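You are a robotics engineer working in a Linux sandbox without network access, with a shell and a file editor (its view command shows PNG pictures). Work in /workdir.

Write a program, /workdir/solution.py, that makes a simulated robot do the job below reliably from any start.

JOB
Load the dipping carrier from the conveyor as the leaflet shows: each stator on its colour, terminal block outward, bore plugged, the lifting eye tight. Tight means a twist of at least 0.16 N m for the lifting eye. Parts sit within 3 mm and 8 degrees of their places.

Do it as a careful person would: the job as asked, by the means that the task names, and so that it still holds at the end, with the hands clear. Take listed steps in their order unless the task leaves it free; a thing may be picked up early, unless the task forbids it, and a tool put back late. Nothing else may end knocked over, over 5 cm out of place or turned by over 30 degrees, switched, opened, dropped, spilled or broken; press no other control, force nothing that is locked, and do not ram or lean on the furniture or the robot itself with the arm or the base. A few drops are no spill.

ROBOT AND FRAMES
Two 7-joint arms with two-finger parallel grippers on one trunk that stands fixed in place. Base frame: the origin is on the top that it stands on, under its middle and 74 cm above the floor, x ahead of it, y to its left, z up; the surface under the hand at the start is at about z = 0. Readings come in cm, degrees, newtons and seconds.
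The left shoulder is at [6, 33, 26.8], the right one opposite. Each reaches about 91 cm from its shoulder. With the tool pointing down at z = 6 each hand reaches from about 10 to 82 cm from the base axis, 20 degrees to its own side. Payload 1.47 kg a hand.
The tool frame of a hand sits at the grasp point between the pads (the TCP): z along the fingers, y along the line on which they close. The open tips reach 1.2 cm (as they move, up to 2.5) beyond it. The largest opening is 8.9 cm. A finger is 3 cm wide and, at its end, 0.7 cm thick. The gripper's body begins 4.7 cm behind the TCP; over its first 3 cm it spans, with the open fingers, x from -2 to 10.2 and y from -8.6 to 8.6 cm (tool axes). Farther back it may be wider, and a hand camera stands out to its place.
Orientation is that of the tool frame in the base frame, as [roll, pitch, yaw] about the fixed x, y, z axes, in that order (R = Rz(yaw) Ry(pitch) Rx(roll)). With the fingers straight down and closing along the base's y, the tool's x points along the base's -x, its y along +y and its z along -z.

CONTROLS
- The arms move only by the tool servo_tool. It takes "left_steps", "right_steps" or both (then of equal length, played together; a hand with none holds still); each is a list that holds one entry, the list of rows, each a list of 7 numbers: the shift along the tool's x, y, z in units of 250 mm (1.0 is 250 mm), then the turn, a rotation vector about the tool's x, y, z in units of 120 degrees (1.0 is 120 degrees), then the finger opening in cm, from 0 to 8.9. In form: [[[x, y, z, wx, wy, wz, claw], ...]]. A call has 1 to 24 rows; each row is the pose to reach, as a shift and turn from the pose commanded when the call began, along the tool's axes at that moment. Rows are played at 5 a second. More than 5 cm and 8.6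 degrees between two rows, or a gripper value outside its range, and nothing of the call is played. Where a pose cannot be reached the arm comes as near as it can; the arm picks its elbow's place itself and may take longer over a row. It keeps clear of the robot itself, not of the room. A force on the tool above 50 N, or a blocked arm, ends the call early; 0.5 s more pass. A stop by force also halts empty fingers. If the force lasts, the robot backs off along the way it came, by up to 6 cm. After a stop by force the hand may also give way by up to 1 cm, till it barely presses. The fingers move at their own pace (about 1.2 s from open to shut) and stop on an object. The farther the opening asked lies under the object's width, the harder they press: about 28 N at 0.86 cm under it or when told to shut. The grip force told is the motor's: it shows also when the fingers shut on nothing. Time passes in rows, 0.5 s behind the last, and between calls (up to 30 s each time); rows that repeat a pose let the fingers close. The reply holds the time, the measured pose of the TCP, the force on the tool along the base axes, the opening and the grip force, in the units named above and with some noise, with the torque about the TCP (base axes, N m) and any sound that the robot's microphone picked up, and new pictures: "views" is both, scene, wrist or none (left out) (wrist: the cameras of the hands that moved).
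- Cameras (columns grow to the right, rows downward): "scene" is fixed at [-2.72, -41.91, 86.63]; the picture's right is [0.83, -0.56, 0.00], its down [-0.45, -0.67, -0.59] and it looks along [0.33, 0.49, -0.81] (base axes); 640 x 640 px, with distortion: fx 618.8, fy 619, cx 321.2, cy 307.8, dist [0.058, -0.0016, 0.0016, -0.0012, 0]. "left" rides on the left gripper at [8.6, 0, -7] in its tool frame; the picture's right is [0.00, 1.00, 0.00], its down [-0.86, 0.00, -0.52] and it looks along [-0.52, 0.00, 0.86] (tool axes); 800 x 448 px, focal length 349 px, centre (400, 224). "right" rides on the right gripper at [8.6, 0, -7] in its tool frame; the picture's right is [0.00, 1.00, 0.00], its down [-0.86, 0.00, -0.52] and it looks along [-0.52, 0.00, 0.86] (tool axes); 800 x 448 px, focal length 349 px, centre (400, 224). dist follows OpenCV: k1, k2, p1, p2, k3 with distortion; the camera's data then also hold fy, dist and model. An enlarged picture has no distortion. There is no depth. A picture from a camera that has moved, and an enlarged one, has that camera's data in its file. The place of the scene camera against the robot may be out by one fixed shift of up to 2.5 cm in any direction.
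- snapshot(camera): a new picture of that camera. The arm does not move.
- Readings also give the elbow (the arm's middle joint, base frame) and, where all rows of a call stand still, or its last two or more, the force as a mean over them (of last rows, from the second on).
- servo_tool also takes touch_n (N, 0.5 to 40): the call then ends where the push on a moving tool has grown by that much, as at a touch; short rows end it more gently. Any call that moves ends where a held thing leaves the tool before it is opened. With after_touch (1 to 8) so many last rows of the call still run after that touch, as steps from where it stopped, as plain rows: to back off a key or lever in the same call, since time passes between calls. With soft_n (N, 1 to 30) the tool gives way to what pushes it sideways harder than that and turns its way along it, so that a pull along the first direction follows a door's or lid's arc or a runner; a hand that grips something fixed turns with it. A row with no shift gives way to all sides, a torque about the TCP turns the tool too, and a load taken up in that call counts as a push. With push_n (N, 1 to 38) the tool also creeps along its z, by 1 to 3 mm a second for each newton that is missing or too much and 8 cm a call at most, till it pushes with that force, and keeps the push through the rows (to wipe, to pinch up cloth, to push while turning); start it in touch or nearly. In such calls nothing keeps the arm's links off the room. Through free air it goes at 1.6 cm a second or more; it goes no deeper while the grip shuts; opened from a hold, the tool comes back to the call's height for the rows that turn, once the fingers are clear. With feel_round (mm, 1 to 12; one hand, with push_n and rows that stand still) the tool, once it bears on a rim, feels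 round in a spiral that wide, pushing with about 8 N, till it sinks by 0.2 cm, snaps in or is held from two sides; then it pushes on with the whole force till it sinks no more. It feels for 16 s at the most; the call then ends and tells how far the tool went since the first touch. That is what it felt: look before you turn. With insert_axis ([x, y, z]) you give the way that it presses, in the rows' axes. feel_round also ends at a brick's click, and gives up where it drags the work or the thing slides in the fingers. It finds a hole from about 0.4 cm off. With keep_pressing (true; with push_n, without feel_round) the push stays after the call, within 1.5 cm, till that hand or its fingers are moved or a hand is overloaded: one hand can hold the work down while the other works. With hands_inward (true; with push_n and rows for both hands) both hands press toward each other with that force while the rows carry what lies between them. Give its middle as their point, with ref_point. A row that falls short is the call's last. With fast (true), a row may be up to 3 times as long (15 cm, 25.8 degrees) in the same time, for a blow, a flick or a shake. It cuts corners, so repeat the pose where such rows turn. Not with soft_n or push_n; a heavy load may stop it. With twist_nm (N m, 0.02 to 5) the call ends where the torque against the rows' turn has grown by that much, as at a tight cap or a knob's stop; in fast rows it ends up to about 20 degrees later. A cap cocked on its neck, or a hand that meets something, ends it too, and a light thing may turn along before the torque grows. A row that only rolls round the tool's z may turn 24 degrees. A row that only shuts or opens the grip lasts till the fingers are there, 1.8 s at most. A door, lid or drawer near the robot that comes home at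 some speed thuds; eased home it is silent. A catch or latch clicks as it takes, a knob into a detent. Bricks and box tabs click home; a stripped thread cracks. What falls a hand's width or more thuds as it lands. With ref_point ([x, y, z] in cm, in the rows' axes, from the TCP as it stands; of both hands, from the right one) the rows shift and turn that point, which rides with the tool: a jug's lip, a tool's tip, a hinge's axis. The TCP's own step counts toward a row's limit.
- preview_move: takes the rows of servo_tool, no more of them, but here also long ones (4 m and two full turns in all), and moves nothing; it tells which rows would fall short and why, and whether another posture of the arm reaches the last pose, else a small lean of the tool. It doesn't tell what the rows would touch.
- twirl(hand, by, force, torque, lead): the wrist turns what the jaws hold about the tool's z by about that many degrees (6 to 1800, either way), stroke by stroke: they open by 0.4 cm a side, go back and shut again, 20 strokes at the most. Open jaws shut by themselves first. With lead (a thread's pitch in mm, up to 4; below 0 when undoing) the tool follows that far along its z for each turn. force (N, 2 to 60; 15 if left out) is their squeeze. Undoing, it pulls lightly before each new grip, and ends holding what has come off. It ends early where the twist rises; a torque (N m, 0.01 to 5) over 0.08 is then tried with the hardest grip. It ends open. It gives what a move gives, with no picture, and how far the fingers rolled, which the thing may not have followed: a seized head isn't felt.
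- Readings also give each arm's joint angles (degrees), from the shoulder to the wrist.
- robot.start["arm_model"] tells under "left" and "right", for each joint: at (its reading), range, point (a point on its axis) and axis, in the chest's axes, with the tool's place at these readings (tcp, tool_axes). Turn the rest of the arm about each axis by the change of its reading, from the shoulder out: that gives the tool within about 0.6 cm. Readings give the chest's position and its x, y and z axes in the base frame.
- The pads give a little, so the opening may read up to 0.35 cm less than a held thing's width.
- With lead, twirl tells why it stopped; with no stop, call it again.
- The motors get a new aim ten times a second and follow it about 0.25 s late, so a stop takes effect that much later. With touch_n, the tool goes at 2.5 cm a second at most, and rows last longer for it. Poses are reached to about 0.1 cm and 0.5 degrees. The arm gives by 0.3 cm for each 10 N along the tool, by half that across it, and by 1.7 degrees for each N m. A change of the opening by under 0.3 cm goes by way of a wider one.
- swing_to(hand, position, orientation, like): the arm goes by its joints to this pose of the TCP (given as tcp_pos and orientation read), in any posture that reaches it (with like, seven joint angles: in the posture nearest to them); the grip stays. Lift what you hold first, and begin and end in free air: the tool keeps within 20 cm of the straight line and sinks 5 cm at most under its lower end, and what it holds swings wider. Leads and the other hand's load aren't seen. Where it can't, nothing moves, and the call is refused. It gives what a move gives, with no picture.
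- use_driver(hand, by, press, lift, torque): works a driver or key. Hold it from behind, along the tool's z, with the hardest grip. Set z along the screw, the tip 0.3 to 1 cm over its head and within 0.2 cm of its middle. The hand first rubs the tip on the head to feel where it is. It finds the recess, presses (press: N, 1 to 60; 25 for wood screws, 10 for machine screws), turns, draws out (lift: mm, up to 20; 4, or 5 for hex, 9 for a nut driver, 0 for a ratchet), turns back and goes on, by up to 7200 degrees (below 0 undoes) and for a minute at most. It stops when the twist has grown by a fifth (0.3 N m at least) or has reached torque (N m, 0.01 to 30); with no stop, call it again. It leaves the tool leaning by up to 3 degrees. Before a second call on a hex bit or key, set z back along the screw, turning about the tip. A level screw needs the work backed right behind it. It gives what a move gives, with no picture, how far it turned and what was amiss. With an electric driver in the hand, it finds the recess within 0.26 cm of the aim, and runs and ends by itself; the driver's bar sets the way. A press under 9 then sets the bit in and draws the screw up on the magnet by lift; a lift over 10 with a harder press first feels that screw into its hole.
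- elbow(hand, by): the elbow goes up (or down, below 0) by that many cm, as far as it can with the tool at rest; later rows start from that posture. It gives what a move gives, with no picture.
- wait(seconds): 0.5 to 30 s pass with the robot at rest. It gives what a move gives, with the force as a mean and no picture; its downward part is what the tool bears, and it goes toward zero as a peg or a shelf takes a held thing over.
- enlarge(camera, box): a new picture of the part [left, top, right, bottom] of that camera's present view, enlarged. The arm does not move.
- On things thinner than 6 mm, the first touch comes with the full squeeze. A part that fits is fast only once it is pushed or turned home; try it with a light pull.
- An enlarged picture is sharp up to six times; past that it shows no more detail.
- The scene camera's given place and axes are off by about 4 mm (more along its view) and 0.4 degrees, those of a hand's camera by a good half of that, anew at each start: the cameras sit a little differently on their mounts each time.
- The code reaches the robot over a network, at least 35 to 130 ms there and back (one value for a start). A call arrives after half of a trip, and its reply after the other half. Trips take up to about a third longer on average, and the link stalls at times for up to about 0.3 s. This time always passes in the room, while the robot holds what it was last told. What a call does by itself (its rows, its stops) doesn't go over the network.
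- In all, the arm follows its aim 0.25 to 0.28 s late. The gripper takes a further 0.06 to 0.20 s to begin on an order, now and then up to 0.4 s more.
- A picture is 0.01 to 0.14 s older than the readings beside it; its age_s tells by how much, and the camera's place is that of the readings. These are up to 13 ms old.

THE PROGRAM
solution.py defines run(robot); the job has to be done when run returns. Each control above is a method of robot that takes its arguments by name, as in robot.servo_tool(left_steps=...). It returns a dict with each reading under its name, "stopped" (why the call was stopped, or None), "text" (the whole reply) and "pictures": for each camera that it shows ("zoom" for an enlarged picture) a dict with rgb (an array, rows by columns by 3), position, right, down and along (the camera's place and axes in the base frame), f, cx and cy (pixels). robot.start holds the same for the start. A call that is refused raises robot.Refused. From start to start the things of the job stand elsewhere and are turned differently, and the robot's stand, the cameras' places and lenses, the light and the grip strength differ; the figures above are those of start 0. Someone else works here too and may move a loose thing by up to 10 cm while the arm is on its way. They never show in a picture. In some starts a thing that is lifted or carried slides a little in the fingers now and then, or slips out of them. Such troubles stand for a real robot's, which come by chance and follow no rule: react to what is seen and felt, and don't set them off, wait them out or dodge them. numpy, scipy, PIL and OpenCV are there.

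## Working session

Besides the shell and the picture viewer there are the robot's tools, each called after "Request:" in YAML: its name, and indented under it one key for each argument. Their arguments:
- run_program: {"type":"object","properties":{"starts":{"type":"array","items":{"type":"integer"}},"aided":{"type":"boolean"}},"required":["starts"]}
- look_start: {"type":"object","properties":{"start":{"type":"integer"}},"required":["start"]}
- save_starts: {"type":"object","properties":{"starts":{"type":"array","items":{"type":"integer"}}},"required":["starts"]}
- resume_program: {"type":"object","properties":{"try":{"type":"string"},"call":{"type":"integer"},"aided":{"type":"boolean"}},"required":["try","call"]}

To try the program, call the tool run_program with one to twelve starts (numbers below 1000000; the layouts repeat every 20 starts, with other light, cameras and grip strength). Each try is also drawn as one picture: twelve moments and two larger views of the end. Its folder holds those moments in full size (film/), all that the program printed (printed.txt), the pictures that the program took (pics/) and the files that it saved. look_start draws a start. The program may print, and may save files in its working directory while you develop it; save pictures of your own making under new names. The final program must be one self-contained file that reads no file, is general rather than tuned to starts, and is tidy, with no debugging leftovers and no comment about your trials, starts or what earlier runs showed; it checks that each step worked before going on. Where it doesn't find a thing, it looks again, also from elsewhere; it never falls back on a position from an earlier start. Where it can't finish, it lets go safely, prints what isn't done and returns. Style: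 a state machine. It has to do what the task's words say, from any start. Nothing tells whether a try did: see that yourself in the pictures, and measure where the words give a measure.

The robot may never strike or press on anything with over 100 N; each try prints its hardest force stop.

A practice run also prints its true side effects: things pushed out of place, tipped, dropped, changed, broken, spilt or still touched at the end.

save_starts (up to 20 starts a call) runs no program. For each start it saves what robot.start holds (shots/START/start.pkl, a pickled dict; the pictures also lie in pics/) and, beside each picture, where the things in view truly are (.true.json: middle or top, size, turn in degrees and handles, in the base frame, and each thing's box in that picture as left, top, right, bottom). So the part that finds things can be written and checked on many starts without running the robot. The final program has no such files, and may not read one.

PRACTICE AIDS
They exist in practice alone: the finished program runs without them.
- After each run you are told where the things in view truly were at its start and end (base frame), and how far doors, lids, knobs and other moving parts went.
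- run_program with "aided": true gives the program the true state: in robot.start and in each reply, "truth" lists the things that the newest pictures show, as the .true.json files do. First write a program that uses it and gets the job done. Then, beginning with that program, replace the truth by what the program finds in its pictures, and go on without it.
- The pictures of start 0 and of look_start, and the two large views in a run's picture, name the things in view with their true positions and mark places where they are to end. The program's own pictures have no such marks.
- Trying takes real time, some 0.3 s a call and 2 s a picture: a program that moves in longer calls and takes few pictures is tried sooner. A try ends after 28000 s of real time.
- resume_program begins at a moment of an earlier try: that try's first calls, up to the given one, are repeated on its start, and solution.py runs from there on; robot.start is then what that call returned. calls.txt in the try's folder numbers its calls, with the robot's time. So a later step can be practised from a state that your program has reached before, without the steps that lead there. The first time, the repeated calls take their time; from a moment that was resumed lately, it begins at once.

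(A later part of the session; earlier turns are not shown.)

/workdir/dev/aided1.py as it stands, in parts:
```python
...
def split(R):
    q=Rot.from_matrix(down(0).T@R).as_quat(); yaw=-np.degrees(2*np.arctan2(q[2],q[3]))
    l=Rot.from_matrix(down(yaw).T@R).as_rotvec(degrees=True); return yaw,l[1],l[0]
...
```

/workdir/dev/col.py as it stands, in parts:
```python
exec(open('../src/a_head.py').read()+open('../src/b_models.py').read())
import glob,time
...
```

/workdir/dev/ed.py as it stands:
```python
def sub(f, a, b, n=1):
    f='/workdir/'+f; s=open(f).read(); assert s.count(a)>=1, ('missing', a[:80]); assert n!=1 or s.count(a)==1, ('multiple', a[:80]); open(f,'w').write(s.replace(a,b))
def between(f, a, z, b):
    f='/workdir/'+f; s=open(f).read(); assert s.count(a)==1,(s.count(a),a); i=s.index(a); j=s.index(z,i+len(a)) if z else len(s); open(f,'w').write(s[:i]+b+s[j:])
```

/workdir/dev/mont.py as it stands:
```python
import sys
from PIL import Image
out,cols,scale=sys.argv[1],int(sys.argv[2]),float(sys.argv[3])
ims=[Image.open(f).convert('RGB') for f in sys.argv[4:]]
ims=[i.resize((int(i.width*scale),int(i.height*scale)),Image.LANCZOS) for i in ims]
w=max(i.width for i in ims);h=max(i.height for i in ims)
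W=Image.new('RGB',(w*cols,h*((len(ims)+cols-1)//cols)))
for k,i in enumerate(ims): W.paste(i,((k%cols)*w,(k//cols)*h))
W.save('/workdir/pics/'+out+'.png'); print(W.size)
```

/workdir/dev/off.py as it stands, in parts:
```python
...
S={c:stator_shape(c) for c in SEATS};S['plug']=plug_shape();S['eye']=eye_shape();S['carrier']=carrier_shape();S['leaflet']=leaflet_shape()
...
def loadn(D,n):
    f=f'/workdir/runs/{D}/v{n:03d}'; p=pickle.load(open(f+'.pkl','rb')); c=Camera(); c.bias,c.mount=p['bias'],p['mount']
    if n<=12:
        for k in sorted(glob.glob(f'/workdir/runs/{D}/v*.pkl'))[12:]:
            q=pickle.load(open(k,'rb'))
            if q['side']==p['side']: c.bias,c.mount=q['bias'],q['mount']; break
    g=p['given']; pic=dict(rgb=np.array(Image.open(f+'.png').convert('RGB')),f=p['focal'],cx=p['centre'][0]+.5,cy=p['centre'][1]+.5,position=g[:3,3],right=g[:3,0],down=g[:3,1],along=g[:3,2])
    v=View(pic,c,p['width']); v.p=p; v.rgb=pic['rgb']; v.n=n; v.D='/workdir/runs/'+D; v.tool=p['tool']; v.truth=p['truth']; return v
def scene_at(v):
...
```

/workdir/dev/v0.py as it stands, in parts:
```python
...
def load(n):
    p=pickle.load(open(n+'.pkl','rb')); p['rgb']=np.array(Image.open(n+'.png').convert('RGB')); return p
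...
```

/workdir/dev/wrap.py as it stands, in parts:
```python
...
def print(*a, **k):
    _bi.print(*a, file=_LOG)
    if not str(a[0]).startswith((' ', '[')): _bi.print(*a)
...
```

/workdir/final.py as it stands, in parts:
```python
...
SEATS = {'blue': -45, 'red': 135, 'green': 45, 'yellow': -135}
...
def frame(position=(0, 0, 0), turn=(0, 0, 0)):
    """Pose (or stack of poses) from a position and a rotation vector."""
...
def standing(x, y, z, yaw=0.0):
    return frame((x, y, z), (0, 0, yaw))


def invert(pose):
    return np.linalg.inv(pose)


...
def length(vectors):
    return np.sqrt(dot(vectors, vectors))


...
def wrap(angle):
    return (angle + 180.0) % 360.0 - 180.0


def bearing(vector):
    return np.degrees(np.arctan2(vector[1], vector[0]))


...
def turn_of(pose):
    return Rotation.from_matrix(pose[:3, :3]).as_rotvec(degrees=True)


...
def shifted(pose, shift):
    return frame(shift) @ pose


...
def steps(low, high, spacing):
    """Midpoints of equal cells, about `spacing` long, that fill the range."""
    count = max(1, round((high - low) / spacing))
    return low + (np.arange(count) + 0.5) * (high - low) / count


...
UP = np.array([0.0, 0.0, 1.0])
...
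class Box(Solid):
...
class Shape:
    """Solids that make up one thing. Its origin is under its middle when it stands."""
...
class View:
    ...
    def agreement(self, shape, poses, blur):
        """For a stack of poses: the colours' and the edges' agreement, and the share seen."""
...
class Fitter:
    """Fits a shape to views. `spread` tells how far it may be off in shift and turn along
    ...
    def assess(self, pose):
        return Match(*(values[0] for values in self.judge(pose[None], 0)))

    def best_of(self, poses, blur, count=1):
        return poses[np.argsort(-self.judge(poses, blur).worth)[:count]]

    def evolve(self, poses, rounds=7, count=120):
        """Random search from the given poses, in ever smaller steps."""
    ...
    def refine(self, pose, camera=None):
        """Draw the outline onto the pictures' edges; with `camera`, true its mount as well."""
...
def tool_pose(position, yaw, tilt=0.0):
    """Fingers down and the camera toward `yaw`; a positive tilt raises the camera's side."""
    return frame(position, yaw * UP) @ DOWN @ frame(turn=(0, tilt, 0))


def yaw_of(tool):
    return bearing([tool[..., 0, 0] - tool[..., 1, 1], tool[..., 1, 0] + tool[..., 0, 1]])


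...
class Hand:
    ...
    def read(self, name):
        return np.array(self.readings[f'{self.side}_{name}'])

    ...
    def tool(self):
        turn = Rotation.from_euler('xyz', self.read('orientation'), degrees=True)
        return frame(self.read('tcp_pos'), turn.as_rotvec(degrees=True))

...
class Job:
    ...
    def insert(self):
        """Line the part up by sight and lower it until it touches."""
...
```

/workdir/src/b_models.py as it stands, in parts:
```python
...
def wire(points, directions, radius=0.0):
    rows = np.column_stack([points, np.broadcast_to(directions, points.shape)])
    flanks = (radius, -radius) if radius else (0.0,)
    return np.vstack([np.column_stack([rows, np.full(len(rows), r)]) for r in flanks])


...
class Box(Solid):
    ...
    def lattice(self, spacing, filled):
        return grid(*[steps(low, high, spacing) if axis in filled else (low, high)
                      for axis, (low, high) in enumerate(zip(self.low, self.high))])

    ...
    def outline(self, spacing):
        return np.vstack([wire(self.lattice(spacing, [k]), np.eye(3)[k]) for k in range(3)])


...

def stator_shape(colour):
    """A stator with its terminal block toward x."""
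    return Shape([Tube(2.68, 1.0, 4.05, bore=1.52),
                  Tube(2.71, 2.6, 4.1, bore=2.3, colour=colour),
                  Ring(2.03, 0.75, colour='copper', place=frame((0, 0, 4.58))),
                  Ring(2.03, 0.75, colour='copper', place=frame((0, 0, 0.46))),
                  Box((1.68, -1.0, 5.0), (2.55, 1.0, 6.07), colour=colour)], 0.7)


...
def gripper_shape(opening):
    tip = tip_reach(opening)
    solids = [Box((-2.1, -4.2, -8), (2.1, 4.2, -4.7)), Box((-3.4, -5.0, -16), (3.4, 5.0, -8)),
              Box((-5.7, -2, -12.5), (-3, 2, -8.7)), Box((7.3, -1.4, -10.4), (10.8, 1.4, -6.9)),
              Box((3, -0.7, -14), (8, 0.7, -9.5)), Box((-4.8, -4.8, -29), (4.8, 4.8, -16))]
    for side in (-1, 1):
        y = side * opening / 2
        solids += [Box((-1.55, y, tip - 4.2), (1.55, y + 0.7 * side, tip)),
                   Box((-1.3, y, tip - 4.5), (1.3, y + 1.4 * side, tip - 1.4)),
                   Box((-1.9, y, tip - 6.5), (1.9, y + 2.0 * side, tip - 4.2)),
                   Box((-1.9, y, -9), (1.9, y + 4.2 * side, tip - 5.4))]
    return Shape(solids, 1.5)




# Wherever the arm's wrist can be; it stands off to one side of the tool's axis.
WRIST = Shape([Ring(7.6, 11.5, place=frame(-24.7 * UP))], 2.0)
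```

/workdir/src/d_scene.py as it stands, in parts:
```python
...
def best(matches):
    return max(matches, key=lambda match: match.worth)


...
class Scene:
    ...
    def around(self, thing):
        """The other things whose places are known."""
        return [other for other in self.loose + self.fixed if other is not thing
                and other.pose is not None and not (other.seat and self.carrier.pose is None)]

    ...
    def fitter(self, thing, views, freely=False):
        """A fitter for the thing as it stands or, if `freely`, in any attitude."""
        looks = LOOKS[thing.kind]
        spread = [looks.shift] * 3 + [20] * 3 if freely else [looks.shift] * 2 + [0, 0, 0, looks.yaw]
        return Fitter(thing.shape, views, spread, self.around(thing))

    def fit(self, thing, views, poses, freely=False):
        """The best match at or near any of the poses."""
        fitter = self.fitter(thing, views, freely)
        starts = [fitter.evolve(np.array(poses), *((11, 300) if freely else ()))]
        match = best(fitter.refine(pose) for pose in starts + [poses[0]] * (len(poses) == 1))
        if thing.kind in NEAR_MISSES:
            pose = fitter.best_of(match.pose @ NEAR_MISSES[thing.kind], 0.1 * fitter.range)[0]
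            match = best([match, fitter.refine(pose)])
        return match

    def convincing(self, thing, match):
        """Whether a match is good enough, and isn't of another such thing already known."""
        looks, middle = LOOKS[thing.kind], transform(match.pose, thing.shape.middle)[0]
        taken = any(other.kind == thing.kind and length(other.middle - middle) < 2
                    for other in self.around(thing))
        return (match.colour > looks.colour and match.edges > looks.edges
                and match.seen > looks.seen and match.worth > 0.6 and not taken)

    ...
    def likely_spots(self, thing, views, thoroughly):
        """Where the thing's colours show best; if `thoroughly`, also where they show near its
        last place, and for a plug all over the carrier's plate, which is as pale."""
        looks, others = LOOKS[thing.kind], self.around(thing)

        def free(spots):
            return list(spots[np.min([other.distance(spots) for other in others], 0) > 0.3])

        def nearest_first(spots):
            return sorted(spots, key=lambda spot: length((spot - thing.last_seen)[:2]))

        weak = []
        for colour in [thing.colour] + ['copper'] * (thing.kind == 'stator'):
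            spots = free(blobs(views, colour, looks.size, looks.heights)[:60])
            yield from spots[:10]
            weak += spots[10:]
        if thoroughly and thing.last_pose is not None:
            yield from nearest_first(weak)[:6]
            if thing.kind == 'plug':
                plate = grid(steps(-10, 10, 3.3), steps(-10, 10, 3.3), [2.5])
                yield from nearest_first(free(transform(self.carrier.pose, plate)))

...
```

```bash
cd /workdir && grep -B1 -A1 -n "yaw -84.8" runs/018_start32/log.txt | cut -c1-120; python3 dev/mont.py m 2 1 runs/018_start30/v046.png runs/018_start30/v052.png runs/018_start32/v017.png runs/018_start32/v018.png; cat src/c_vision.py; cat dev/off.py
```

```text
43-    view 17 left [34.98 30.2  16.15] yaw 90 lean 0 J [ 14 -32  -8 157  -5  55 100]
44:    ok red stator (34.99,30.40,6.30) yaw -84.8 tilt 0.0 c0.67 e0.66 s1.0 | err [-0.01  0.   -0.02] yaw -90.0 tilt 0
45-[71 t124 cpu20] PICK red stator red
(1600, 896)
# ---------------------------------------------------------------- seeing

HUES = {'blue': (224, 14), 'red': (358, 7), 'green': (131, 22), 'yellow': (45, 7),
        'copper': (19, 8), 'brass': (40, 10)}
TABLE_TINT = np.array([0.94, 0.99, 1.07])
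CAMERA_MOUNT = frame(CAMERA_PLACE, (0, -CAMERA_PITCH, 0)) @ frame(turn=(0, 0, 90))
RANDOM = np.random.default_rng(1)

Match = namedtuple('Match', 'pose colour edges seen worth')


def ramp(values, low, high):
    return np.clip((values - low) / (high - low), 0, 1)


def balanced(rgb):
    """A picture with its cast removed and the table's brightness at 1."""
    image = cv2.GaussianBlur(rgb.astype(np.float32), (0, 0), 0.7)
    dull = image[::4, ::4].reshape(-1, 3)
    dull = dull[(dull.min(1) > np.maximum(45, 0.6 * dull.max(1))) & (dull.max(1) < 240)]
    if len(dull) < 100:
        return image / 100
    level = np.percentile(dull.mean(1), 35)
    table = dull[dull.mean(1) < 1.25 * level]
    tint = np.median(table / table.mean(1, keepdims=True), 0)
    return (image * TABLE_TINT / (tint * level)).astype(np.float32)


def likeness(image):
    """How much each pixel looks like each of COLOURS, from 0 to 1."""
    hue, saturation, value = cv2.split(cv2.cvtColor(image, cv2.COLOR_RGB2HSV))
    vivid = ramp(saturation, 0.2, 0.36) * ramp(value, 0.15, 0.3)
    maps = [vivid * np.exp(-0.5 * (wrap(hue - middle) / spread) ** 2)
            for middle, spread in HUES.values()]
    warmth = np.log((image[..., 0] + 0.01) / (image[..., 2] + 0.01))
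    maps.append(ramp(warmth, -0.08, -0.02) * ramp(saturation, 0.25, 0.15) * ramp(value, 0.4, 0.8))
    return np.dstack(maps).astype(np.float16)


class View:
    """One picture of a hand camera."""
    COARSE = 3

    def __init__(self, picture, camera, opening):
        self.camera, self.focal = camera, picture['f']
        self.centre = np.array([picture['cx'], picture['cy']]) - 0.5
        axes = np.column_stack([picture[key] for key in ('right', 'down', 'along')])
        self.given = frame(picture['position'], turn_of(axes))
        self.image = balanced(picture['rgb'])
        self.likeness = likeness(self.image)
        self.clear = self.between_fingers(gripper_shape(round(opening, 1)))
        self.fields, self.depth = {}, None

    @property
    def pose(self):
        return self.camera.bias @ self.given @ self.camera.mount

    def pixels(self, points):
        """Pixels of points that are given in the camera's frame."""
        return points[..., :2] / np.maximum(points[..., 2:], 0.1) * self.focal + self.centre

    def lookup(self, pixels):
        """Rows and columns of the pixels, and whether the room shows there."""
        height, width = self.clear.shape
        columns = np.clip(pixels[..., 0] + 0.5, 0, width - 1).astype(int)
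        rows = np.clip(pixels[..., 1] + 0.5, 0, height - 1).astype(int)
        return rows, columns, self.clear[rows, columns]

    def sight(self, points):
        """Rows and columns of points in the camera's frame, and whether nothing hides them."""
        rows, columns, clear = self.lookup(self.pixels(points))
        if self.depth is not None:
            clear &= points[..., 2] < self.depth[rows // self.COARSE, columns // self.COARSE]
        return rows, columns, clear

    def shows(self, point):
        return self.sight(transform(invert(self.pose), point))[2][0]

    def between_fingers(self, gripper):
        """A mask of the picture without its border and the fingers."""
        mask = np.zeros(self.image.shape[:2], np.uint8)
        mask[3:-3, 3:-3] = 1
        from_tool = invert(CAMERA_MOUNT @ self.camera.mount)
        for box in gripper.solids[-8:]:
            corners = self.pixels(transform(from_tool, box.lattice(1, [])))
            cv2.fillConvexPoly(mask, cv2.convexHull(corners.round().astype(np.int32)), 0)
        return cv2.erode(mask, np.ones((3, 3), np.uint8)) > 0

    def behind(self, things):
        """The same view, knowing how far it can see before it meets one of the things."""
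        view = copy(self)
        empty = np.full(np.add(self.clear.shape, self.COARSE) // self.COARSE, 1e4, np.float32)
        view.depth = empty.copy()
        for thing in things:
            points = transform(invert(self.pose) @ thing.pose, thing.shape.points)
            rows, columns, clear = self.sight(points)
            depths = np.maximum(points[:, 2], 5)
            radii = (0.6 * thing.shape.spacing * self.focal / self.COARSE / depths).round()
            for radius in np.unique(radii[clear]).astype(int):
                layer, these = empty.copy(), clear & (radii == radius)
                np.minimum.at(layer, (rows[these] // self.COARSE, columns[these] // self.COARSE),
                              depths[these] + 1.0 + thing.margin)
                disc = cv2.getStructuringElement(cv2.MORPH_ELLIPSE, (2 * radius + 1,) * 2)
                view.depth = np.minimum(view.depth, cv2.erode(layer, disc))
        return view

    def edge_field(self, blur):
        """Vectors as long as an edge is sure, from 0 to 1, at twice the edge's direction."""
        level = int(np.clip(np.round(np.log2(max(blur, 0.5))), -1, 3))
        if level not in self.fields:
            dx, dy = (cv2.Sobel(self.image, cv2.CV_32F, *d) / 8 for d in ((1, 0), (0, 1)))
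            xx, yy, xy = dot(dx, dx), dot(dy, dy), dot(dx, dy)
            field = np.dstack([yy - xx, -2 * xy]) / (xx + yy + 0.045 ** 2)[..., None]
            if level >= 0:
                field = 1.4 ** level * cv2.GaussianBlur(field, (0, 0), 2 ** level)
            self.fields[level] = field.astype(np.float16)
        return self.fields[level]

    def trace(self, shape, poses):
        """The camera's place in the shape's frame, the shape's outline in its own and in the
        camera's frame, and the outline's direction in the picture."""
        relative = invert(self.pose) @ poses
        eye = invert(relative)[..., :3, 3]
        contour = shape.contour(eye)
        points = transform(relative, contour)
        ahead = transform(relative, contour + 0.05 * shape.wires[:, 3:6])
        return eye, contour, points, unit(self.pixels(ahead) - self.pixels(points))

    def agreement(self, shape, poses, blur):
        """For a stack of poses: the colours' and the edges' agreement, and the share seen."""
        eyes, contour, points, along = self.trace(shape, poses)
        outline_shown, spots_shown = shape.exposure(eyes)
        if len(poses) == 1:
            outline_shown = shape.exposed(contour[0], eyes[0])[None]
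        rows, columns, clear = self.sight(points)
        field = self.edge_field(blur * self.focal / length(eyes - shape.middle).mean())
        x, y = along[..., 0], along[..., 1]
        support = dot(field[rows, columns], np.stack([x * x - y * y, 2 * x * y], -1))
        counted = outline_shown & clear
        edges = (support * counted).sum(1) / (counted.sum(1) + 2)
        seen = counted.sum(1) / np.maximum(outline_shown.sum(1), 1)
        rows, columns, clear = self.sight(transform(invert(self.pose) @ poses, shape.spots))
        counted = spots_shown & clear
        alike = self.likeness[rows, columns, shape.colours].astype(np.float32)
        return (alike * counted).sum(1) / (counted.sum(1) + 2), edges, seen

    def nearest_edges(self, shape, pose, window):
        """Outline points, the picture's edges within `window` cm of them, and their normals."""
        eye, contour, points, along = self.trace(shape, pose)
        keep = self.sight(points)[2] & shape.exposed(contour, eye)
        contour, pixels = contour[keep], self.pixels(points[keep])
        normals = along[keep, ::-1] * (1, -1)
        if not len(contour):
            return contour, pixels, normals
        window = max(2.0, window * self.focal / length(eye - shape.middle))
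        offsets = np.arange(-window - 1.5, window + 1.6, 0.25)
        lines = (pixels[:, None] + normals[:, None] * offsets[:, None]).astype(np.float32)
        profile = cv2.remap(self.image, lines, None, cv2.INTER_CUBIC,
                            borderMode=cv2.BORDER_REPLICATE)
        slope = length(profile[:, 6:] - profile[:, :-6])
        inner, offsets = slope[:, 1:-1], offsets[4:-4]
        peaks = (inner >= slope[:, :-2]) & (inner > slope[:, 2:]) & (inner > 0.06)
        peaks &= self.lookup(lines[:, 4:-4])[2]
        worth = peaks * np.sqrt(inner) * np.exp(-(offsets / window) ** 2)
        found = worth.max(1) > 0
        pixels = pixels + normals * offsets[worth.argmax(1), None]
        return contour[found], pixels[found], normals[found]


class Fitter:
    """Fits a shape to views. `spread` tells how far it may be off in shift and turn along
    `axes`; `others` are the things that can hide it and that it can't be inside of."""

    def __init__(self, shape, views, spread, others=(), axes=np.eye(4)):
        self.shape, self.spread, self.others, self.axes = shape, np.array(spread), others, axes
        self.views = [view.behind(others) for view in views]
        self.range = max(spread[:3])

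    def nudged(self, poses, changes):
        """Poses shifted, and turned about the shape's middle."""
        middle = transform(poses, self.shape.middle)[..., 0, :]
        shift, turn = rotate(self.axes, changes[..., :3]), rotate(self.axes, changes[..., 3:])
        return frame(middle + shift, turn) @ frame(-middle) @ poses

    def overlap(self, poses):
        """How deep the shape is in the table or in other things, from 0 to 1."""
        points = transform(poses, self.shape.points[::len(self.shape.points) // 36 | 1])
        gaps = points[..., 2]
        middle = points.mean((0, 1))
        for other in self.others:
            if other.distance(middle) < length(points - middle).max():
                gaps = np.minimum(gaps, other.distance(points) + other.margin)
        return ramp(ramp(-gaps, 0.2, 0.7).mean(1), 0, 0.3)

    def judge(self, poses, blur):
        scores = [view.agreement(self.shape, poses, blur) for view in self.views]
        colour, edges, seen = np.swapaxes(scores, 0, 1)
        weights, seen = seen / (seen.sum(0) + 0.02), seen.sum(0)
        colour, edges = (colour * weights).sum(0), (edges * weights).sum(0)
        worth = (0.7 * colour + edges) * seen / (seen + 0.08 * len(self.views))
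        return Match(poses, colour, edges, seen, worth - 0.7 * self.overlap(poses))

    def assess(self, pose):
        return Match(*(values[0] for values in self.judge(pose[None], 0)))

    def best_of(self, poses, blur, count=1):
        return poses[np.argsort(-self.judge(poses, blur).worth)[:count]]

    def evolve(self, poses, rounds=7, count=120):
        """Random search from the given poses, in ever smaller steps."""
        for scale in np.geomspace(1, 0.1, rounds):
            best = self.best_of(poses, 0.5 * self.range * scale ** 0.6, round(2 + 18 * scale))
            parents = best[RANDOM.integers(len(best), size=count)]
            changes = RANDOM.normal(size=(count, 6)) * scale * self.spread
            poses = np.vstack([best, self.nudged(parents, changes)])
        return self.best_of(poses, 0.1 * self.range)[0]

    def refine(self, pose, camera=None):
        """Draw the outline onto the pictures' edges; with `camera`, true its mount as well."""
        scales = np.concatenate([self.spread, [0.3 if camera else 0] * 6])
        free = np.flatnonzero(scales)
        for window, noise in ((0.5 * self.range, 2.0), (0.15, 1.0), (0.1, 0.6), (0.1, 0.5)):
            pairs = [(view.pose, view.pixels, *view.nearest_edges(self.shape, pose, window))
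                     for view in self.views]

            def misfit(values):
                change = np.bincount(free, values, 12) * scales
                moved, mount = self.nudged(pose, change[:6]), frame(change[6:9], change[9:])
                errors = [dot(project(transform(invert(eye @ mount) @ moved, points)) - edges, normals)
                          for eye, project, points, edges, normals in pairs]
                return np.concatenate([0.5 * values, *errors])

            values = least_squares(misfit, np.zeros(len(free)), loss='cauchy', f_scale=noise,
                                   max_nfev=12, ftol=1e-4).x
            best = np.bincount(free, values, 12) * scales
            pose = self.nudged(pose, best[:6])
            if camera:
                camera.mount = camera.mount @ frame(best[6:9], best[9:])
        return self.assess(pose)


def blobs(views, colour, size, heights):
    """Places over the table where the views agree on a patch of a colour, best first."""
    cell = 0.6
    axes = [steps(low, high, cell) for low, high in TABLE] + [heights]
    points = grid(*axes)
    total, count = np.zeros((2, len(points)))
    for view in views:
        local = transform(invert(view.pose), points)
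        rows, columns, clear = view.sight(local)
        weight = clear * 40 ** 2 / dot(local, local)
        total += weight * view.likeness[rows, columns, COLOURS.index(colour)]
        count += weight
    share = (total / (count + 0.5)).reshape([len(axis) for axis in axes]) ** 2
    near, wide = (ndimage.gaussian_filter(share, np.array([1, 1, 0]) * k * size / cell)
                  for k in (0.4, 1.0))
    response = near - 0.8 * wide
    span = round(1.5 * size / cell)
    peaks = response == ndimage.maximum_filter(response, (span, span, 2 * len(heights)))
    peaks = np.flatnonzero(peaks & (response > 0.002))
    return points[peaks[np.argsort(-response.ravel()[peaks])]]


class Camera:
    """What must be put on a hand camera's given pose to get its true one."""

    def __init__(self):
        self.bias, self.mount = np.eye(4), np.eye(4)
        self.pairs, self.calibrated = [], False

    def note(self, view, tool):
        """Bring the given poses into line with the tool's readings."""
        self.pairs.append((view.given @ invert(CAMERA_MOUNT), tool))
        turn = frame(turn=np.mean([turn_of(b @ invert(a)) for a, b in self.pairs], 0))
        self.bias = shifted(turn, np.median([(b - turn @ a)[:3, 3] for a, b in self.pairs], 0))
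import glob,time,pickle,sys
from PIL import Image
exec(''.join(open(f).read() for f in sorted(glob.glob('/workdir/src/[a-z]_*.py'))))
np.set_printoptions(precision=2,suppress=True,linewidth=170)
def loadv(f,cams):
    p=pickle.load(open(f+'.pkl','rb')); p['rgb']=np.array(Image.open(f+'.png').convert('RGB')); r=p['last']
    h=min(('left','right'),key=lambda h:np.linalg.norm(p['position']-r[h+'_tcp_pos']))
    v=View(p,cams[h],r[h+'_grip_width']); v.tool=frame(r[h+'_tcp_pos'],Rotation.from_euler('xyz',r[h+'_orientation'],degrees=True).as_rotvec(degrees=True)); cams[h].note(v,v.tool); v.truth=p['reply'].get('truth'); v.rgb=p['rgb']; return v
def draw(v,items,scale=2,crop=None):
    im=cv2.resize(v.rgb,None,fx=scale,fy=scale,interpolation=cv2.INTER_CUBIC)
    for s,T in items:
        eye,c,px,al=v.trace(s,T); ok=s.exposed(c,eye)&v.sight(px)[2]; px=v.pixels(px)
        for q in px[ok]: cv2.circle(im,tuple(((q+.5)*scale-.5).round().astype(int).tolist()),1,(255,0,255),-1)
    if crop:
        c=(v.pixels(transform(invert(v.pose)@T,s.middle))[0]*scale).astype(int); im=np.pad(im,((crop,crop),(crop,crop),(0,0))); c=np.clip(c,0,[800*scale,448*scale]); im=im[c[1]:c[1]+2*crop,c[0]:c[0]+2*crop]
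    return im
def desc(T): return f"({T[0,3]:.2f},{T[1,3]:.2f},{T[2,3]:.2f}) yaw {bearing(T[:3,0]):.1f} tilt {tilt_of(T):.1f}"
def dm(m): return desc(m.pose)+f" c{m.colour:.2f} e{m.edges:.2f} s{m.seen:.1f} w{m.worth:.2f}"
S={c:stator_shape(c) for c in SEATS};S['plug']=plug_shape();S['eye']=eye_shape();S['carrier']=carrier_shape();S['leaflet']=leaflet_shape()
def terr(t,T,TR):
    k={'stator':t.colour}.get(t.kind,t.kind); c=transform(T,t.shape.middle)[0]
    L=[x for x in TR if k in x['name']]
    if not L: return 'no truth'
    x=min(L,key=lambda x:length(np.array(x['centre'])-c))
    return f"err {c-x['centre']} yaw {x['yaw']} tilt {x['tilt']}"
def loadn(D,n):
    f=f'/workdir/runs/{D}/v{n:03d}'; p=pickle.load(open(f+'.pkl','rb')); c=Camera(); c.bias,c.mount=p['bias'],p['mount']
    if n<=12:
        for k in sorted(glob.glob(f'/workdir/runs/{D}/v*.pkl'))[12:]:
            q=pickle.load(open(k,'rb'))
            if q['side']==p['side']: c.bias,c.mount=q['bias'],q['mount']; break
    g=p['given']; pic=dict(rgb=np.array(Image.open(f+'.png').convert('RGB')),f=p['focal'],cx=p['centre'][0]+.5,cy=p['centre'][1]+.5,position=g[:3,3],right=g[:3,0],down=g[:3,1],along=g[:3,2])
    v=View(pic,c,p['width']); v.p=p; v.rgb=pic['rgb']; v.n=n; v.D='/workdir/runs/'+D; v.tool=p['tool']; v.truth=p['truth']; return v
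def scene_at(v):
    sc=Scene()
    for k in sorted(glob.glob(v.D+'/v*.pkl')):
        P=pickle.load(open(k,'rb'))['poses']
        if all(T is not None for T in P[:6]):
            for t,T in zip(sc.loose,P): t.pose=T
            sc.place_conveyor(); break
    for t,T in zip(sc.loose,v.p['poses']): t.pose=T
    sc.TR=v.truth
    return sc
def drawall(v,things,scale=2):
    im=cv2.resize(v.rgb,None,fx=scale,fy=scale,interpolation=cv2.INTER_CUBIC)
    for t in things:
        if t.pose is None: continue
        eye,c,px,al=v.trace(t.shape,t.pose); ok=t.shape.exposed(c,eye)&v.sight(px)[2]; px=v.pixels(px)
        for q in px[ok]: cv2.circle(im,tuple(((q+.5)*scale-.5).round().astype(int).tolist()),2,(255,0,255),-1)
    return im

def verbose():
    oa=Scene.accept
    def acc(s,t,m):
        ok=oa(s,t,m); print('   ','ok' if ok else 'NO',t.name,dm(m),f'{time.process_time():.1f}',terr(t,m.pose,s.TR)); return ok
    Scene.accept=acc
```

View /workdir/pics/m.png

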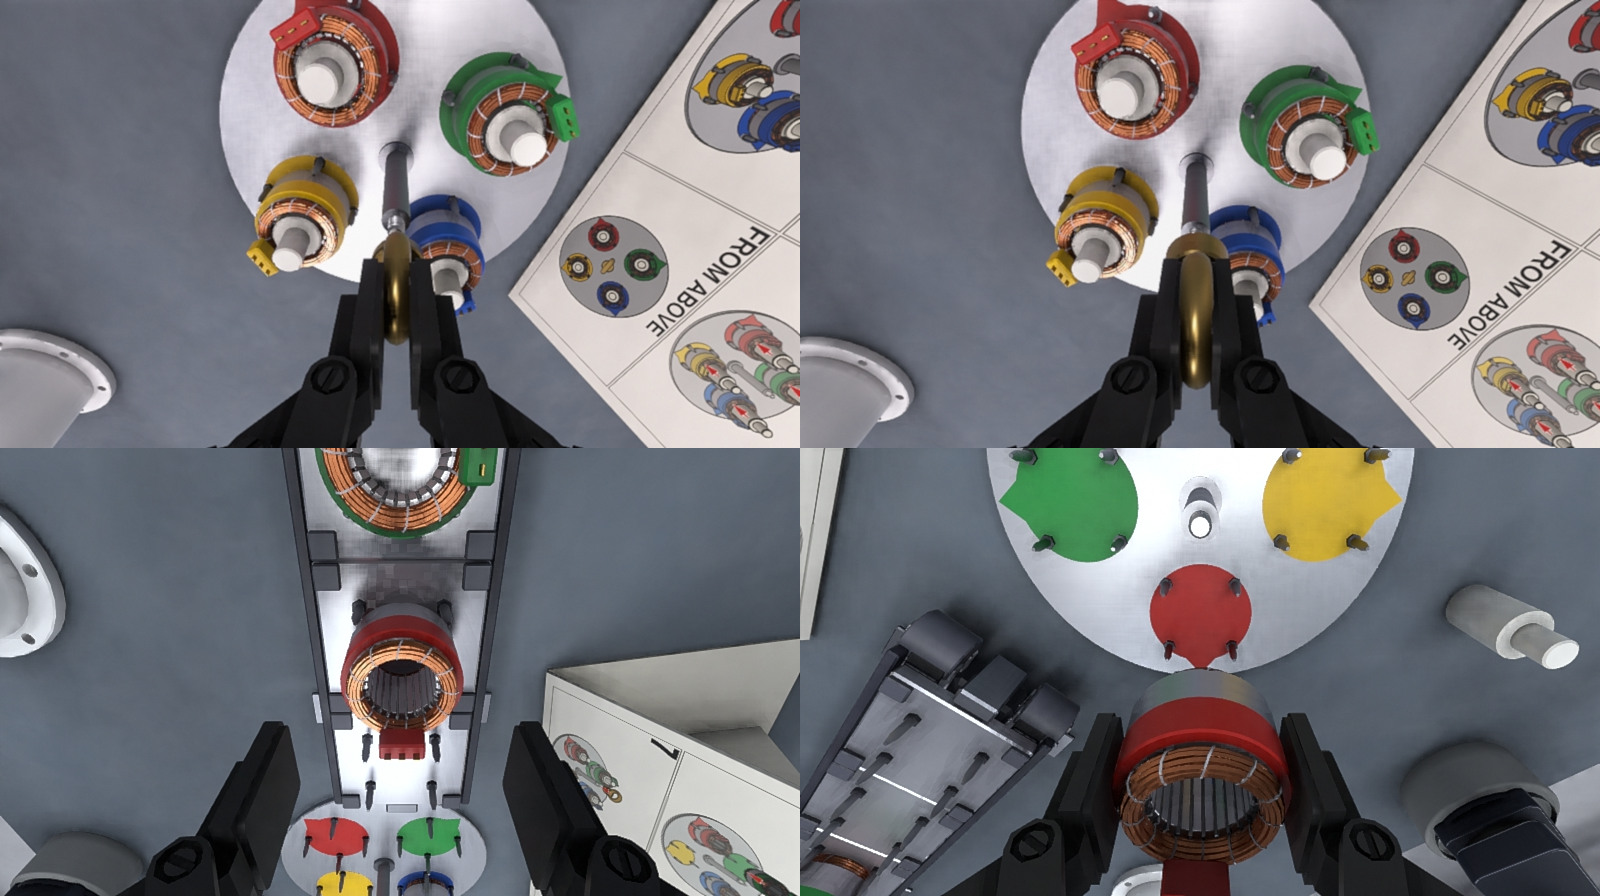

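```bash
cd /workdir && cat > dev/t8.py <<'E'
exec(open('/workdir/dev/off.py').read())
import re,os
cases=[]
for D in sorted(glob.glob('/workdir/runs/01[2478]_*')):
    L=open(D+'/log.txt').read().split('\n') if os.path.exists(D+'/log.txt') else []
    for i,l in enumerate(L):
        m=re.match(r'    ok (\w+) stator \((.*?)\) yaw (\S+) tilt 0.0 .* yaw (\S+) tilt 0',l)
        if m and L[i-1].startswith('    view') and not L[i-2].startswith('    view'):
            cases.append((os.path.basename(D),int(L[i-1].split()[1]),m[1],eval(m[2]),float(m[3]),float(m[4])))
e=np.array([wrap(c[4]-c[5]) for c in cases]); print(len(e),e.std(),np.sort(abs(e))[-12:])
pickle.dump(cases,open('/tmp/cases.pkl','wb'))
B={c:Shape([Box((1.68, -1.0, 5.0), (2.55, 1.0, 6.07), colour=c)],0.2) for c in SEATS}
out=[]
for D,n,c,p,y,ty in cases:
    v=loadn(D,n); a=np.arange(-12,12.1,.5); T=standing(*p,y)@frame(turn=a[:,None]*UP)
    r=[]
    for blur in (0,0.05,0.1):
        col,ed,seen=v.agreement(B[c],T,blur); r+=[y+a[np.argmax(ed)],y+a[np.argmax(ed+2*col)]]
    r.append(y+a[np.argmax(col)])
    out.append(wrap(np.array([y]+r)-ty))
out=np.array(out); print(out.mean(0),out.std(0),abs(out).max(0))
for i in np.argsort(-abs(out).max(1))[:12]: print(cases[i][:3],out[i])
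E
python3 dev/t8.py
```

```text
167 0.6013920052136412 [0.7 0.7 0.7 0.7 1.  1.4 1.5 1.6 1.8 2.1 2.7 5.2]
[ 0.17 -0.13  0.49 -0.13  0.49 -0.08  0.59  0.88] [0.6  0.9  1.03 0.72 0.96 0.58 0.89 1.5 ] [5.2 2.4 3.2 2.2 3.2 2.4 3.2 5.4]
('017_start1', 88, 'green') [ 0.4 -0.1  1.4  1.4  2.4  2.4  2.4  5.4]
('017_start1', 5, 'green') [0.3 0.8 0.8 1.3 1.8 0.8 0.8 5.3]
('018_start32', 17, 'red') [ 5.2 -0.3  1.2 -0.3  1.2 -0.3  1.7  1.7]
('018_start14', 35, 'red') [-0.2 -0.2  0.8 -0.2  0.8 -0.2  0.8  4.8]
('017_start1', 37, 'green') [-0.7 -1.2 -3.2 -2.2 -3.2 -1.2 -3.2 -4.7]
('014_start19', 17, 'red') [ 0.3 -0.7  0.3 -0.7  0.3 -0.7  1.3  4.3]
('014_start9', 23, 'red') [-0.1 -1.1  0.4 -1.1  0.9 -1.1  1.4  3.9]
('014_start19', 24, 'green') [ 1.6  1.6  1.6  0.6  1.1  0.6  1.1 -3.9]
('014_start16', 24, 'green') [ 0.4 -0.1  1.4  1.4  1.4  0.9  1.4  3.4]
('014_start4', 24, 'green') [-0.3 -1.3 -2.3 -1.3 -1.8 -0.3 -1.8 -3.3]
('012_start0', 27, 'green') [0.3 0.8 2.3 0.8 2.8 0.3 2.8 3.3]
('014_start9', 30, 'green') [ 0.3  0.8  0.8  0.8  1.3  0.8  1.3 -3.2]
```

```bash
cd /workdir && python3 - <<'E'
import sys; sys.path.insert(0,'dev')
from ed import *
sub('src/b_models.py',"""        return np.vstack([wire(self.lattice(spacing, [k]), np.eye(3)[k]) for k in range(3)])""",
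"""        return np.vstack([wire(self.lattice(min(spacing, side / 4), [axis]), np.eye(3)[axis])
                          for axis, side in enumerate(self.high - self.low)])""")
E
cat > dev/t9.py <<'E'
exec(open('/workdir/dev/off.py').read())
import re,os
cases=pickle.load(open('/tmp/cases.pkl','rb')); out=[]
for D,n,c,p,y,ty in cases:
    v=loadn(D,n); sc=scene_at(v); t=sc.stators[c]; t.pose=standing(*p,ty+np.random.uniform(-6,6))
    m=sc.fit(t,[v],[t.pose]); out.append([wrap(bearing(m.pose[:3,0])-ty),length(m.pose[:3,3]-p),m.colour,m.edges])
out=np.array(out); print(out.mean(0),out.std(0),abs(out).max(0),out.min(0),np.sort(abs(out[:,0]))[-10:])
E
cat > dev/t10.py <<'E'
exec(open('/workdir/dev/off.py').read())
import re,os
R={}
for D in sorted(glob.glob('/workdir/runs/01[24578]_*')):
    L=open(D+'/log.txt').read().split('\n') if os.path.exists(D+'/log.txt') else []
    last=-5
    for l in L:
        m=re.match(r'    hold v(\d+) (.*?) w.*TRUE shift \[(.*?)\] yaw (\S+) tilt (\S+)',l)
        if not m: continue
        n=int(m[1]); first=n!=last+1; last=n
        if not first: continue
        v=loadn(os.path.basename(D),n); k=m[2].split()[-1]; sh=S[m[2].split()[0]] if k=='stator' else S[k]
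        pose=v.tool@v.p['hold']; tr=np.array(m[3].split(),float)
        spread = (0.1, 0.02, 0.4, 0.3, 3, 4) if k == 'stator' else (0, 0, 0.4, 0, 0, 0)
        f=Fitter(sh,[v],spread,axes=tool_pose(0,yaw_of(v.tool)))
        M=f.refine(f.evolve(shifted(pose, steps(-2.5, 0.4, 0.05)[:, None] * UP))); A=f.assess(pose)
        R.setdefault(k,[]).append([M.colour,M.edges,M.seen,M.worth,A.worth,(pose-M.pose)[2,3],tr[2],tr[0],float(m[5])])
        if length(tr)>.3 or float(m[5])>3 or (k=='stator' and abs(float(m[4]))>2): print(os.path.basename(D),n,k,np.array(R[k][-1]),m[4],turn_of(invert(pose)@M.pose))
for k,r in R.items(): r=np.array(r); print(k,len(r)); print(np.percentile(r,[0,5,50,95,100],axis=0))
E
(python3 dev/t9.py > /tmp/t9.txt 2>&1 &) ; python3 dev/t10.py; sleep 20; cat /tmp/t9.txt
```

```text
012_start8 22 stator [ 0.56  0.65  0.89  0.96  0.73 -0.01 -0.03  0.   90.  ] -1 [-0.55  0.29 -1.09]
012_start8 76 plug [ 0.89  0.46  0.87  0.99  1.   -0.01  0.05  0.02 90.  ] -178 [-0.  0. -0.]
014_start4 18 stator [ 0.75  0.67  0.83  1.09  0.41  0.55  0.63 -0.04  1.  ] 8 [-0.29  1.54  7.53]
014_start4 22 stator [0.73 0.51 0.81 0.93 0.69 0.16 0.16 0.08 0.  ] -6 [-0.13 -0.35 -5.99]
014_start4 26 stator [0.75 0.65 0.76 1.06 0.49 0.38 0.5  0.05 1.  ] -4 [-0.16  1.33 -4.48]
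015_start10 22 stator [0.72 0.59 0.81 0.99 0.52 0.37 0.34 0.02 0.  ] -1 [ 0.26 -1.82 -0.39]
015_start5 32 stator [0.69 0.69 0.92 1.08 0.22 1.87 1.93 0.   0.  ] -0 [ 0.32 -0.05  0.2 ]
015_start5 36 stator [ 0.73  0.68  0.84  1.09  0.53  0.41  0.43 -0.04  1.  ] -2 [-0.02  1.19 -1.83]
017_start1 35 stator [ 0.67  0.63  0.83  1.01  0.47  0.27  0.33 -0.07  1.  ] -7 [-0.19  1.23 -7.23]
017_start1 109 plug [0.89 0.61 0.62 1.09 0.87 0.38 0.54 0.07 1.  ] -48 [ 0. -0. -0.]
018_start13 14 stator [ 0.69  0.71  0.84  1.09  0.42  0.53  0.62 -0.01  1.  ] -6 [ 0.08  1.21 -6.78]
018_start17 26 stator [ 0.78  0.72  0.79  1.15  0.57  0.35  0.44 -0.03  1.  ] -2 [-0.1   0.72 -1.64]
018_start30 18 stator [ 0.7   0.67  0.84  1.06  0.46  0.45  0.46 -0.04  1.  ] -4 [-0.26  1.06 -4.11]
018_start30 30 plug [0.9  0.69 0.67 1.18 0.88 0.83 0.91 0.1  0.  ] -22 [-0. -0.  0.]
018_start30 46 eye [ 0.32 -0.04  0.76  0.17  0.15  2.94  2.04 -0.64 21.  ] 179 [-0.  0. -0.]
018_start32 18 stator [ 0.69  0.6   0.69  0.97  0.96 -0.03 -0.   -0.03  0.  ] -6 [ 0.07  0.38 -5.37]
stator 110
[[ 0.56  0.51  0.66  0.93  0.22 -0.15 -0.07 -0.1   0.  ]
 [ 0.69  0.54  0.66  0.96  0.5  -0.11 -0.03 -0.07  0.  ]
 [ 0.72  0.63  0.79  1.03  0.9  -0.03  0.01  0.    0.  ]
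 [ 0.76  0.7   0.83  1.09  1.03  0.38  0.44  0.09  1.  ]
 [ 0.78  0.75  0.92  1.15  1.1   1.87  1.93  0.14 90.  ]]
plug 102
[[ 0.64  0.2   0.47  0.59  0.59 -0.44 -0.11 -0.21  0.  ]
 [ 0.7   0.33  0.49  0.74  0.67 -0.35 -0.08 -0.11  0.  ]
 [ 0.79  0.55  0.52  0.95  0.84 -0.24 -0.03 -0.01  0.  ]
 [ 0.88  0.67  0.58  1.07  0.98 -0.01  0.05  0.06  1.  ]
 [ 0.91  0.71  0.87  1.18  1.    0.83  0.91  0.1  90.  ]]
eye 28
[[ 0.32 -0.04  0.15  0.17  0.15 -0.23 -0.09 -0.64  0.  ]
 [ 0.64  0.25  0.16  0.52  0.46 -0.16 -0.07 -0.08  0.  ]
 [ 0.72  0.57  0.21  0.77  0.7  -0.07 -0.04  0.04  0.  ]
 [ 0.77  0.65  0.3   0.84  0.82  0.25  0.2   0.1   1.3 ]
 [ 0.8   0.66  0.76  0.86  0.82  2.94  2.04  0.12 21.  ]]
[0.14 0.01 0.68 0.66] [0.78 0.   0.06 0.04] [4.56 0.03 0.8  0.74] [-2.26  0.    0.5   0.54] [1.78 1.81 1.85 1.85 2.26 2.31 2.66 2.71 4.35 4.56]
```

```bash
cd /workdir && cat > dev/t9.py <<'E'
exec(open('/workdir/dev/off.py').read())
import re,os
cases=pickle.load(open('/tmp/cases.pkl','rb'))[int(sys.argv[1])::2]; out=[]
B={c:Shape([Box((1.68, -1.0, 5.0), (2.55, 1.0, 6.07), colour=c)],0.2) for c in SEATS}
for D,n,c,p,y,ty in cases*2:
    v=loadn(D,n); sc=scene_at(v); t=sc.stators[c]; t.pose=standing(*p,ty+np.random.uniform(-6,6))
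    m=sc.fit(t,[v],[t.pose])
    f=Fitter(B[c],[v],(0,0,0,0,0,5),sc.around(t))
    a=f.best_of(m.pose@frame(turn=np.arange(-8,8.1,.5)[:,None]*UP),0.1)[0]
    b=Fitter(t.shape,[v],(0.1,0.1,0,0,0,5),sc.around(t)).refine(a).pose
    out.append([wrap(bearing(T[:3,0])-ty) for T in (m.pose,a,b)])
    if abs(np.array(out[-1])).max()>2.5: print(D,n,c,np.array(out[-1]))
out=np.array(out); print(out.mean(0),out.std(0),abs(out).max(0))
E
python3 dev/t9.py 0 > /tmp/a.txt & python3 dev/t9.py 1; wait; cat /tmp/a.txt
```

```text
017_start1 37 green [-0.79 -2.79 -0.72]
017_start1 37 green [-0.71 -2.71 -0.78]
[0.16 0.3  0.04] [0.57 0.72 0.45] [2.36 2.79 2.09]
018_start13 24 green [2.84 1.34 0.39]
018_start13 24 green [2.65 1.65 2.81]
[0.1  0.37 0.09] [0.61 0.72 0.47] [2.84 2.05 2.81]
```

```bash
cd /workdir && python3 - <<'E'
import sys; sys.path.insert(0,'dev')
from ed import *
b='src/b_models.py'; d='src/d_scene.py'; e='src/e_hand.py'; g='src/g_job.py'
sub(b,'''def stator_shape(colour):''','''def terminal_block(colour):
    return Box((1.68, -1.0, 5.0), (2.55, 1.0, 6.07), colour=colour)


def stator_shape(colour):''')
sub(b,"Box((1.68, -1.0, 5.0), (2.55, 1.0, 6.07), colour=colour)], 0.7)","terminal_block(colour)], 0.7)")
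sub(b,"    return Shape(solids, 1.5)\n\n\n\n\n","    return Shape(solids, 1.5)\n\n\n")
sub(d,"""            match = best([match, fitter.refine(pose)])
        return match
""","""            match = best([match, fitter.refine(pose)])
        return self.square_up(thing, views, match) if thing.kind == 'stator' and not freely else match

    def square_up(self, stator, views, match):
        \"\"\"Settle a standing stator's yaw on its terminal block.\"\"\"
        setting = views, (0.1, 0.1, 0, 0, 0, 5), self.around(stator)
        block = Shape([terminal_block(stator.colour)], 0.2)
        poses = match.pose @ frame(turn=steps(-8, 8, 0.5)[:, None] * UP)
        return Fitter(stator.shape, *setting).refine(Fitter(block, *setting).best_of(poses, 0.1)[0])
""")
sub(d,"""        weak = []
        for colour in""","""        weak = []
        if thing.last_pose is not None:
            yield thing.last_seen
        for colour in""")
sub(d,"""        \"\"\"Where the thing's colours show best; if `thoroughly`, also where they show near its
        last place, and for a plug all over the carrier's plate, which is as pale.\"\"\"""",
"""        \"\"\"The thing's last place and where its colours show best; if `thoroughly`, also where
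        they show faintly near that place, and for a plug the carrier's plate, which is as pale.\"\"\"""")
E
sed -i 's/R.setdefault(k,\[\]).append(\[M.colour/R.setdefault(k,[]).append([wrap(turn_of(invert(pose)@M.pose)[2]-float(m[4])),length(turn_of(invert(pose)@M.pose)[:2]),M.colour/' dev/t10.py; python3 dev/t10.py | grep -A5 '^stator'
```

```text
stator 110
[[-1.36  0.04  0.56  0.51  0.66  0.93  0.22 -0.15 -0.07 -0.1   0.  ]
 [-0.82  0.11  0.69  0.54  0.66  0.96  0.5  -0.11 -0.03 -0.07  0.  ]
 [-0.14  0.4   0.72  0.63  0.79  1.03  0.9  -0.03  0.01  0.    0.  ]
 [ 0.64  1.45  0.76  0.7   0.83  1.09  1.03  0.38  0.44  0.09  1.  ]
 [ 1.1   2.25  0.78  0.75  0.92  1.15  1.1   1.87  1.93  0.14 90.  ]]
```

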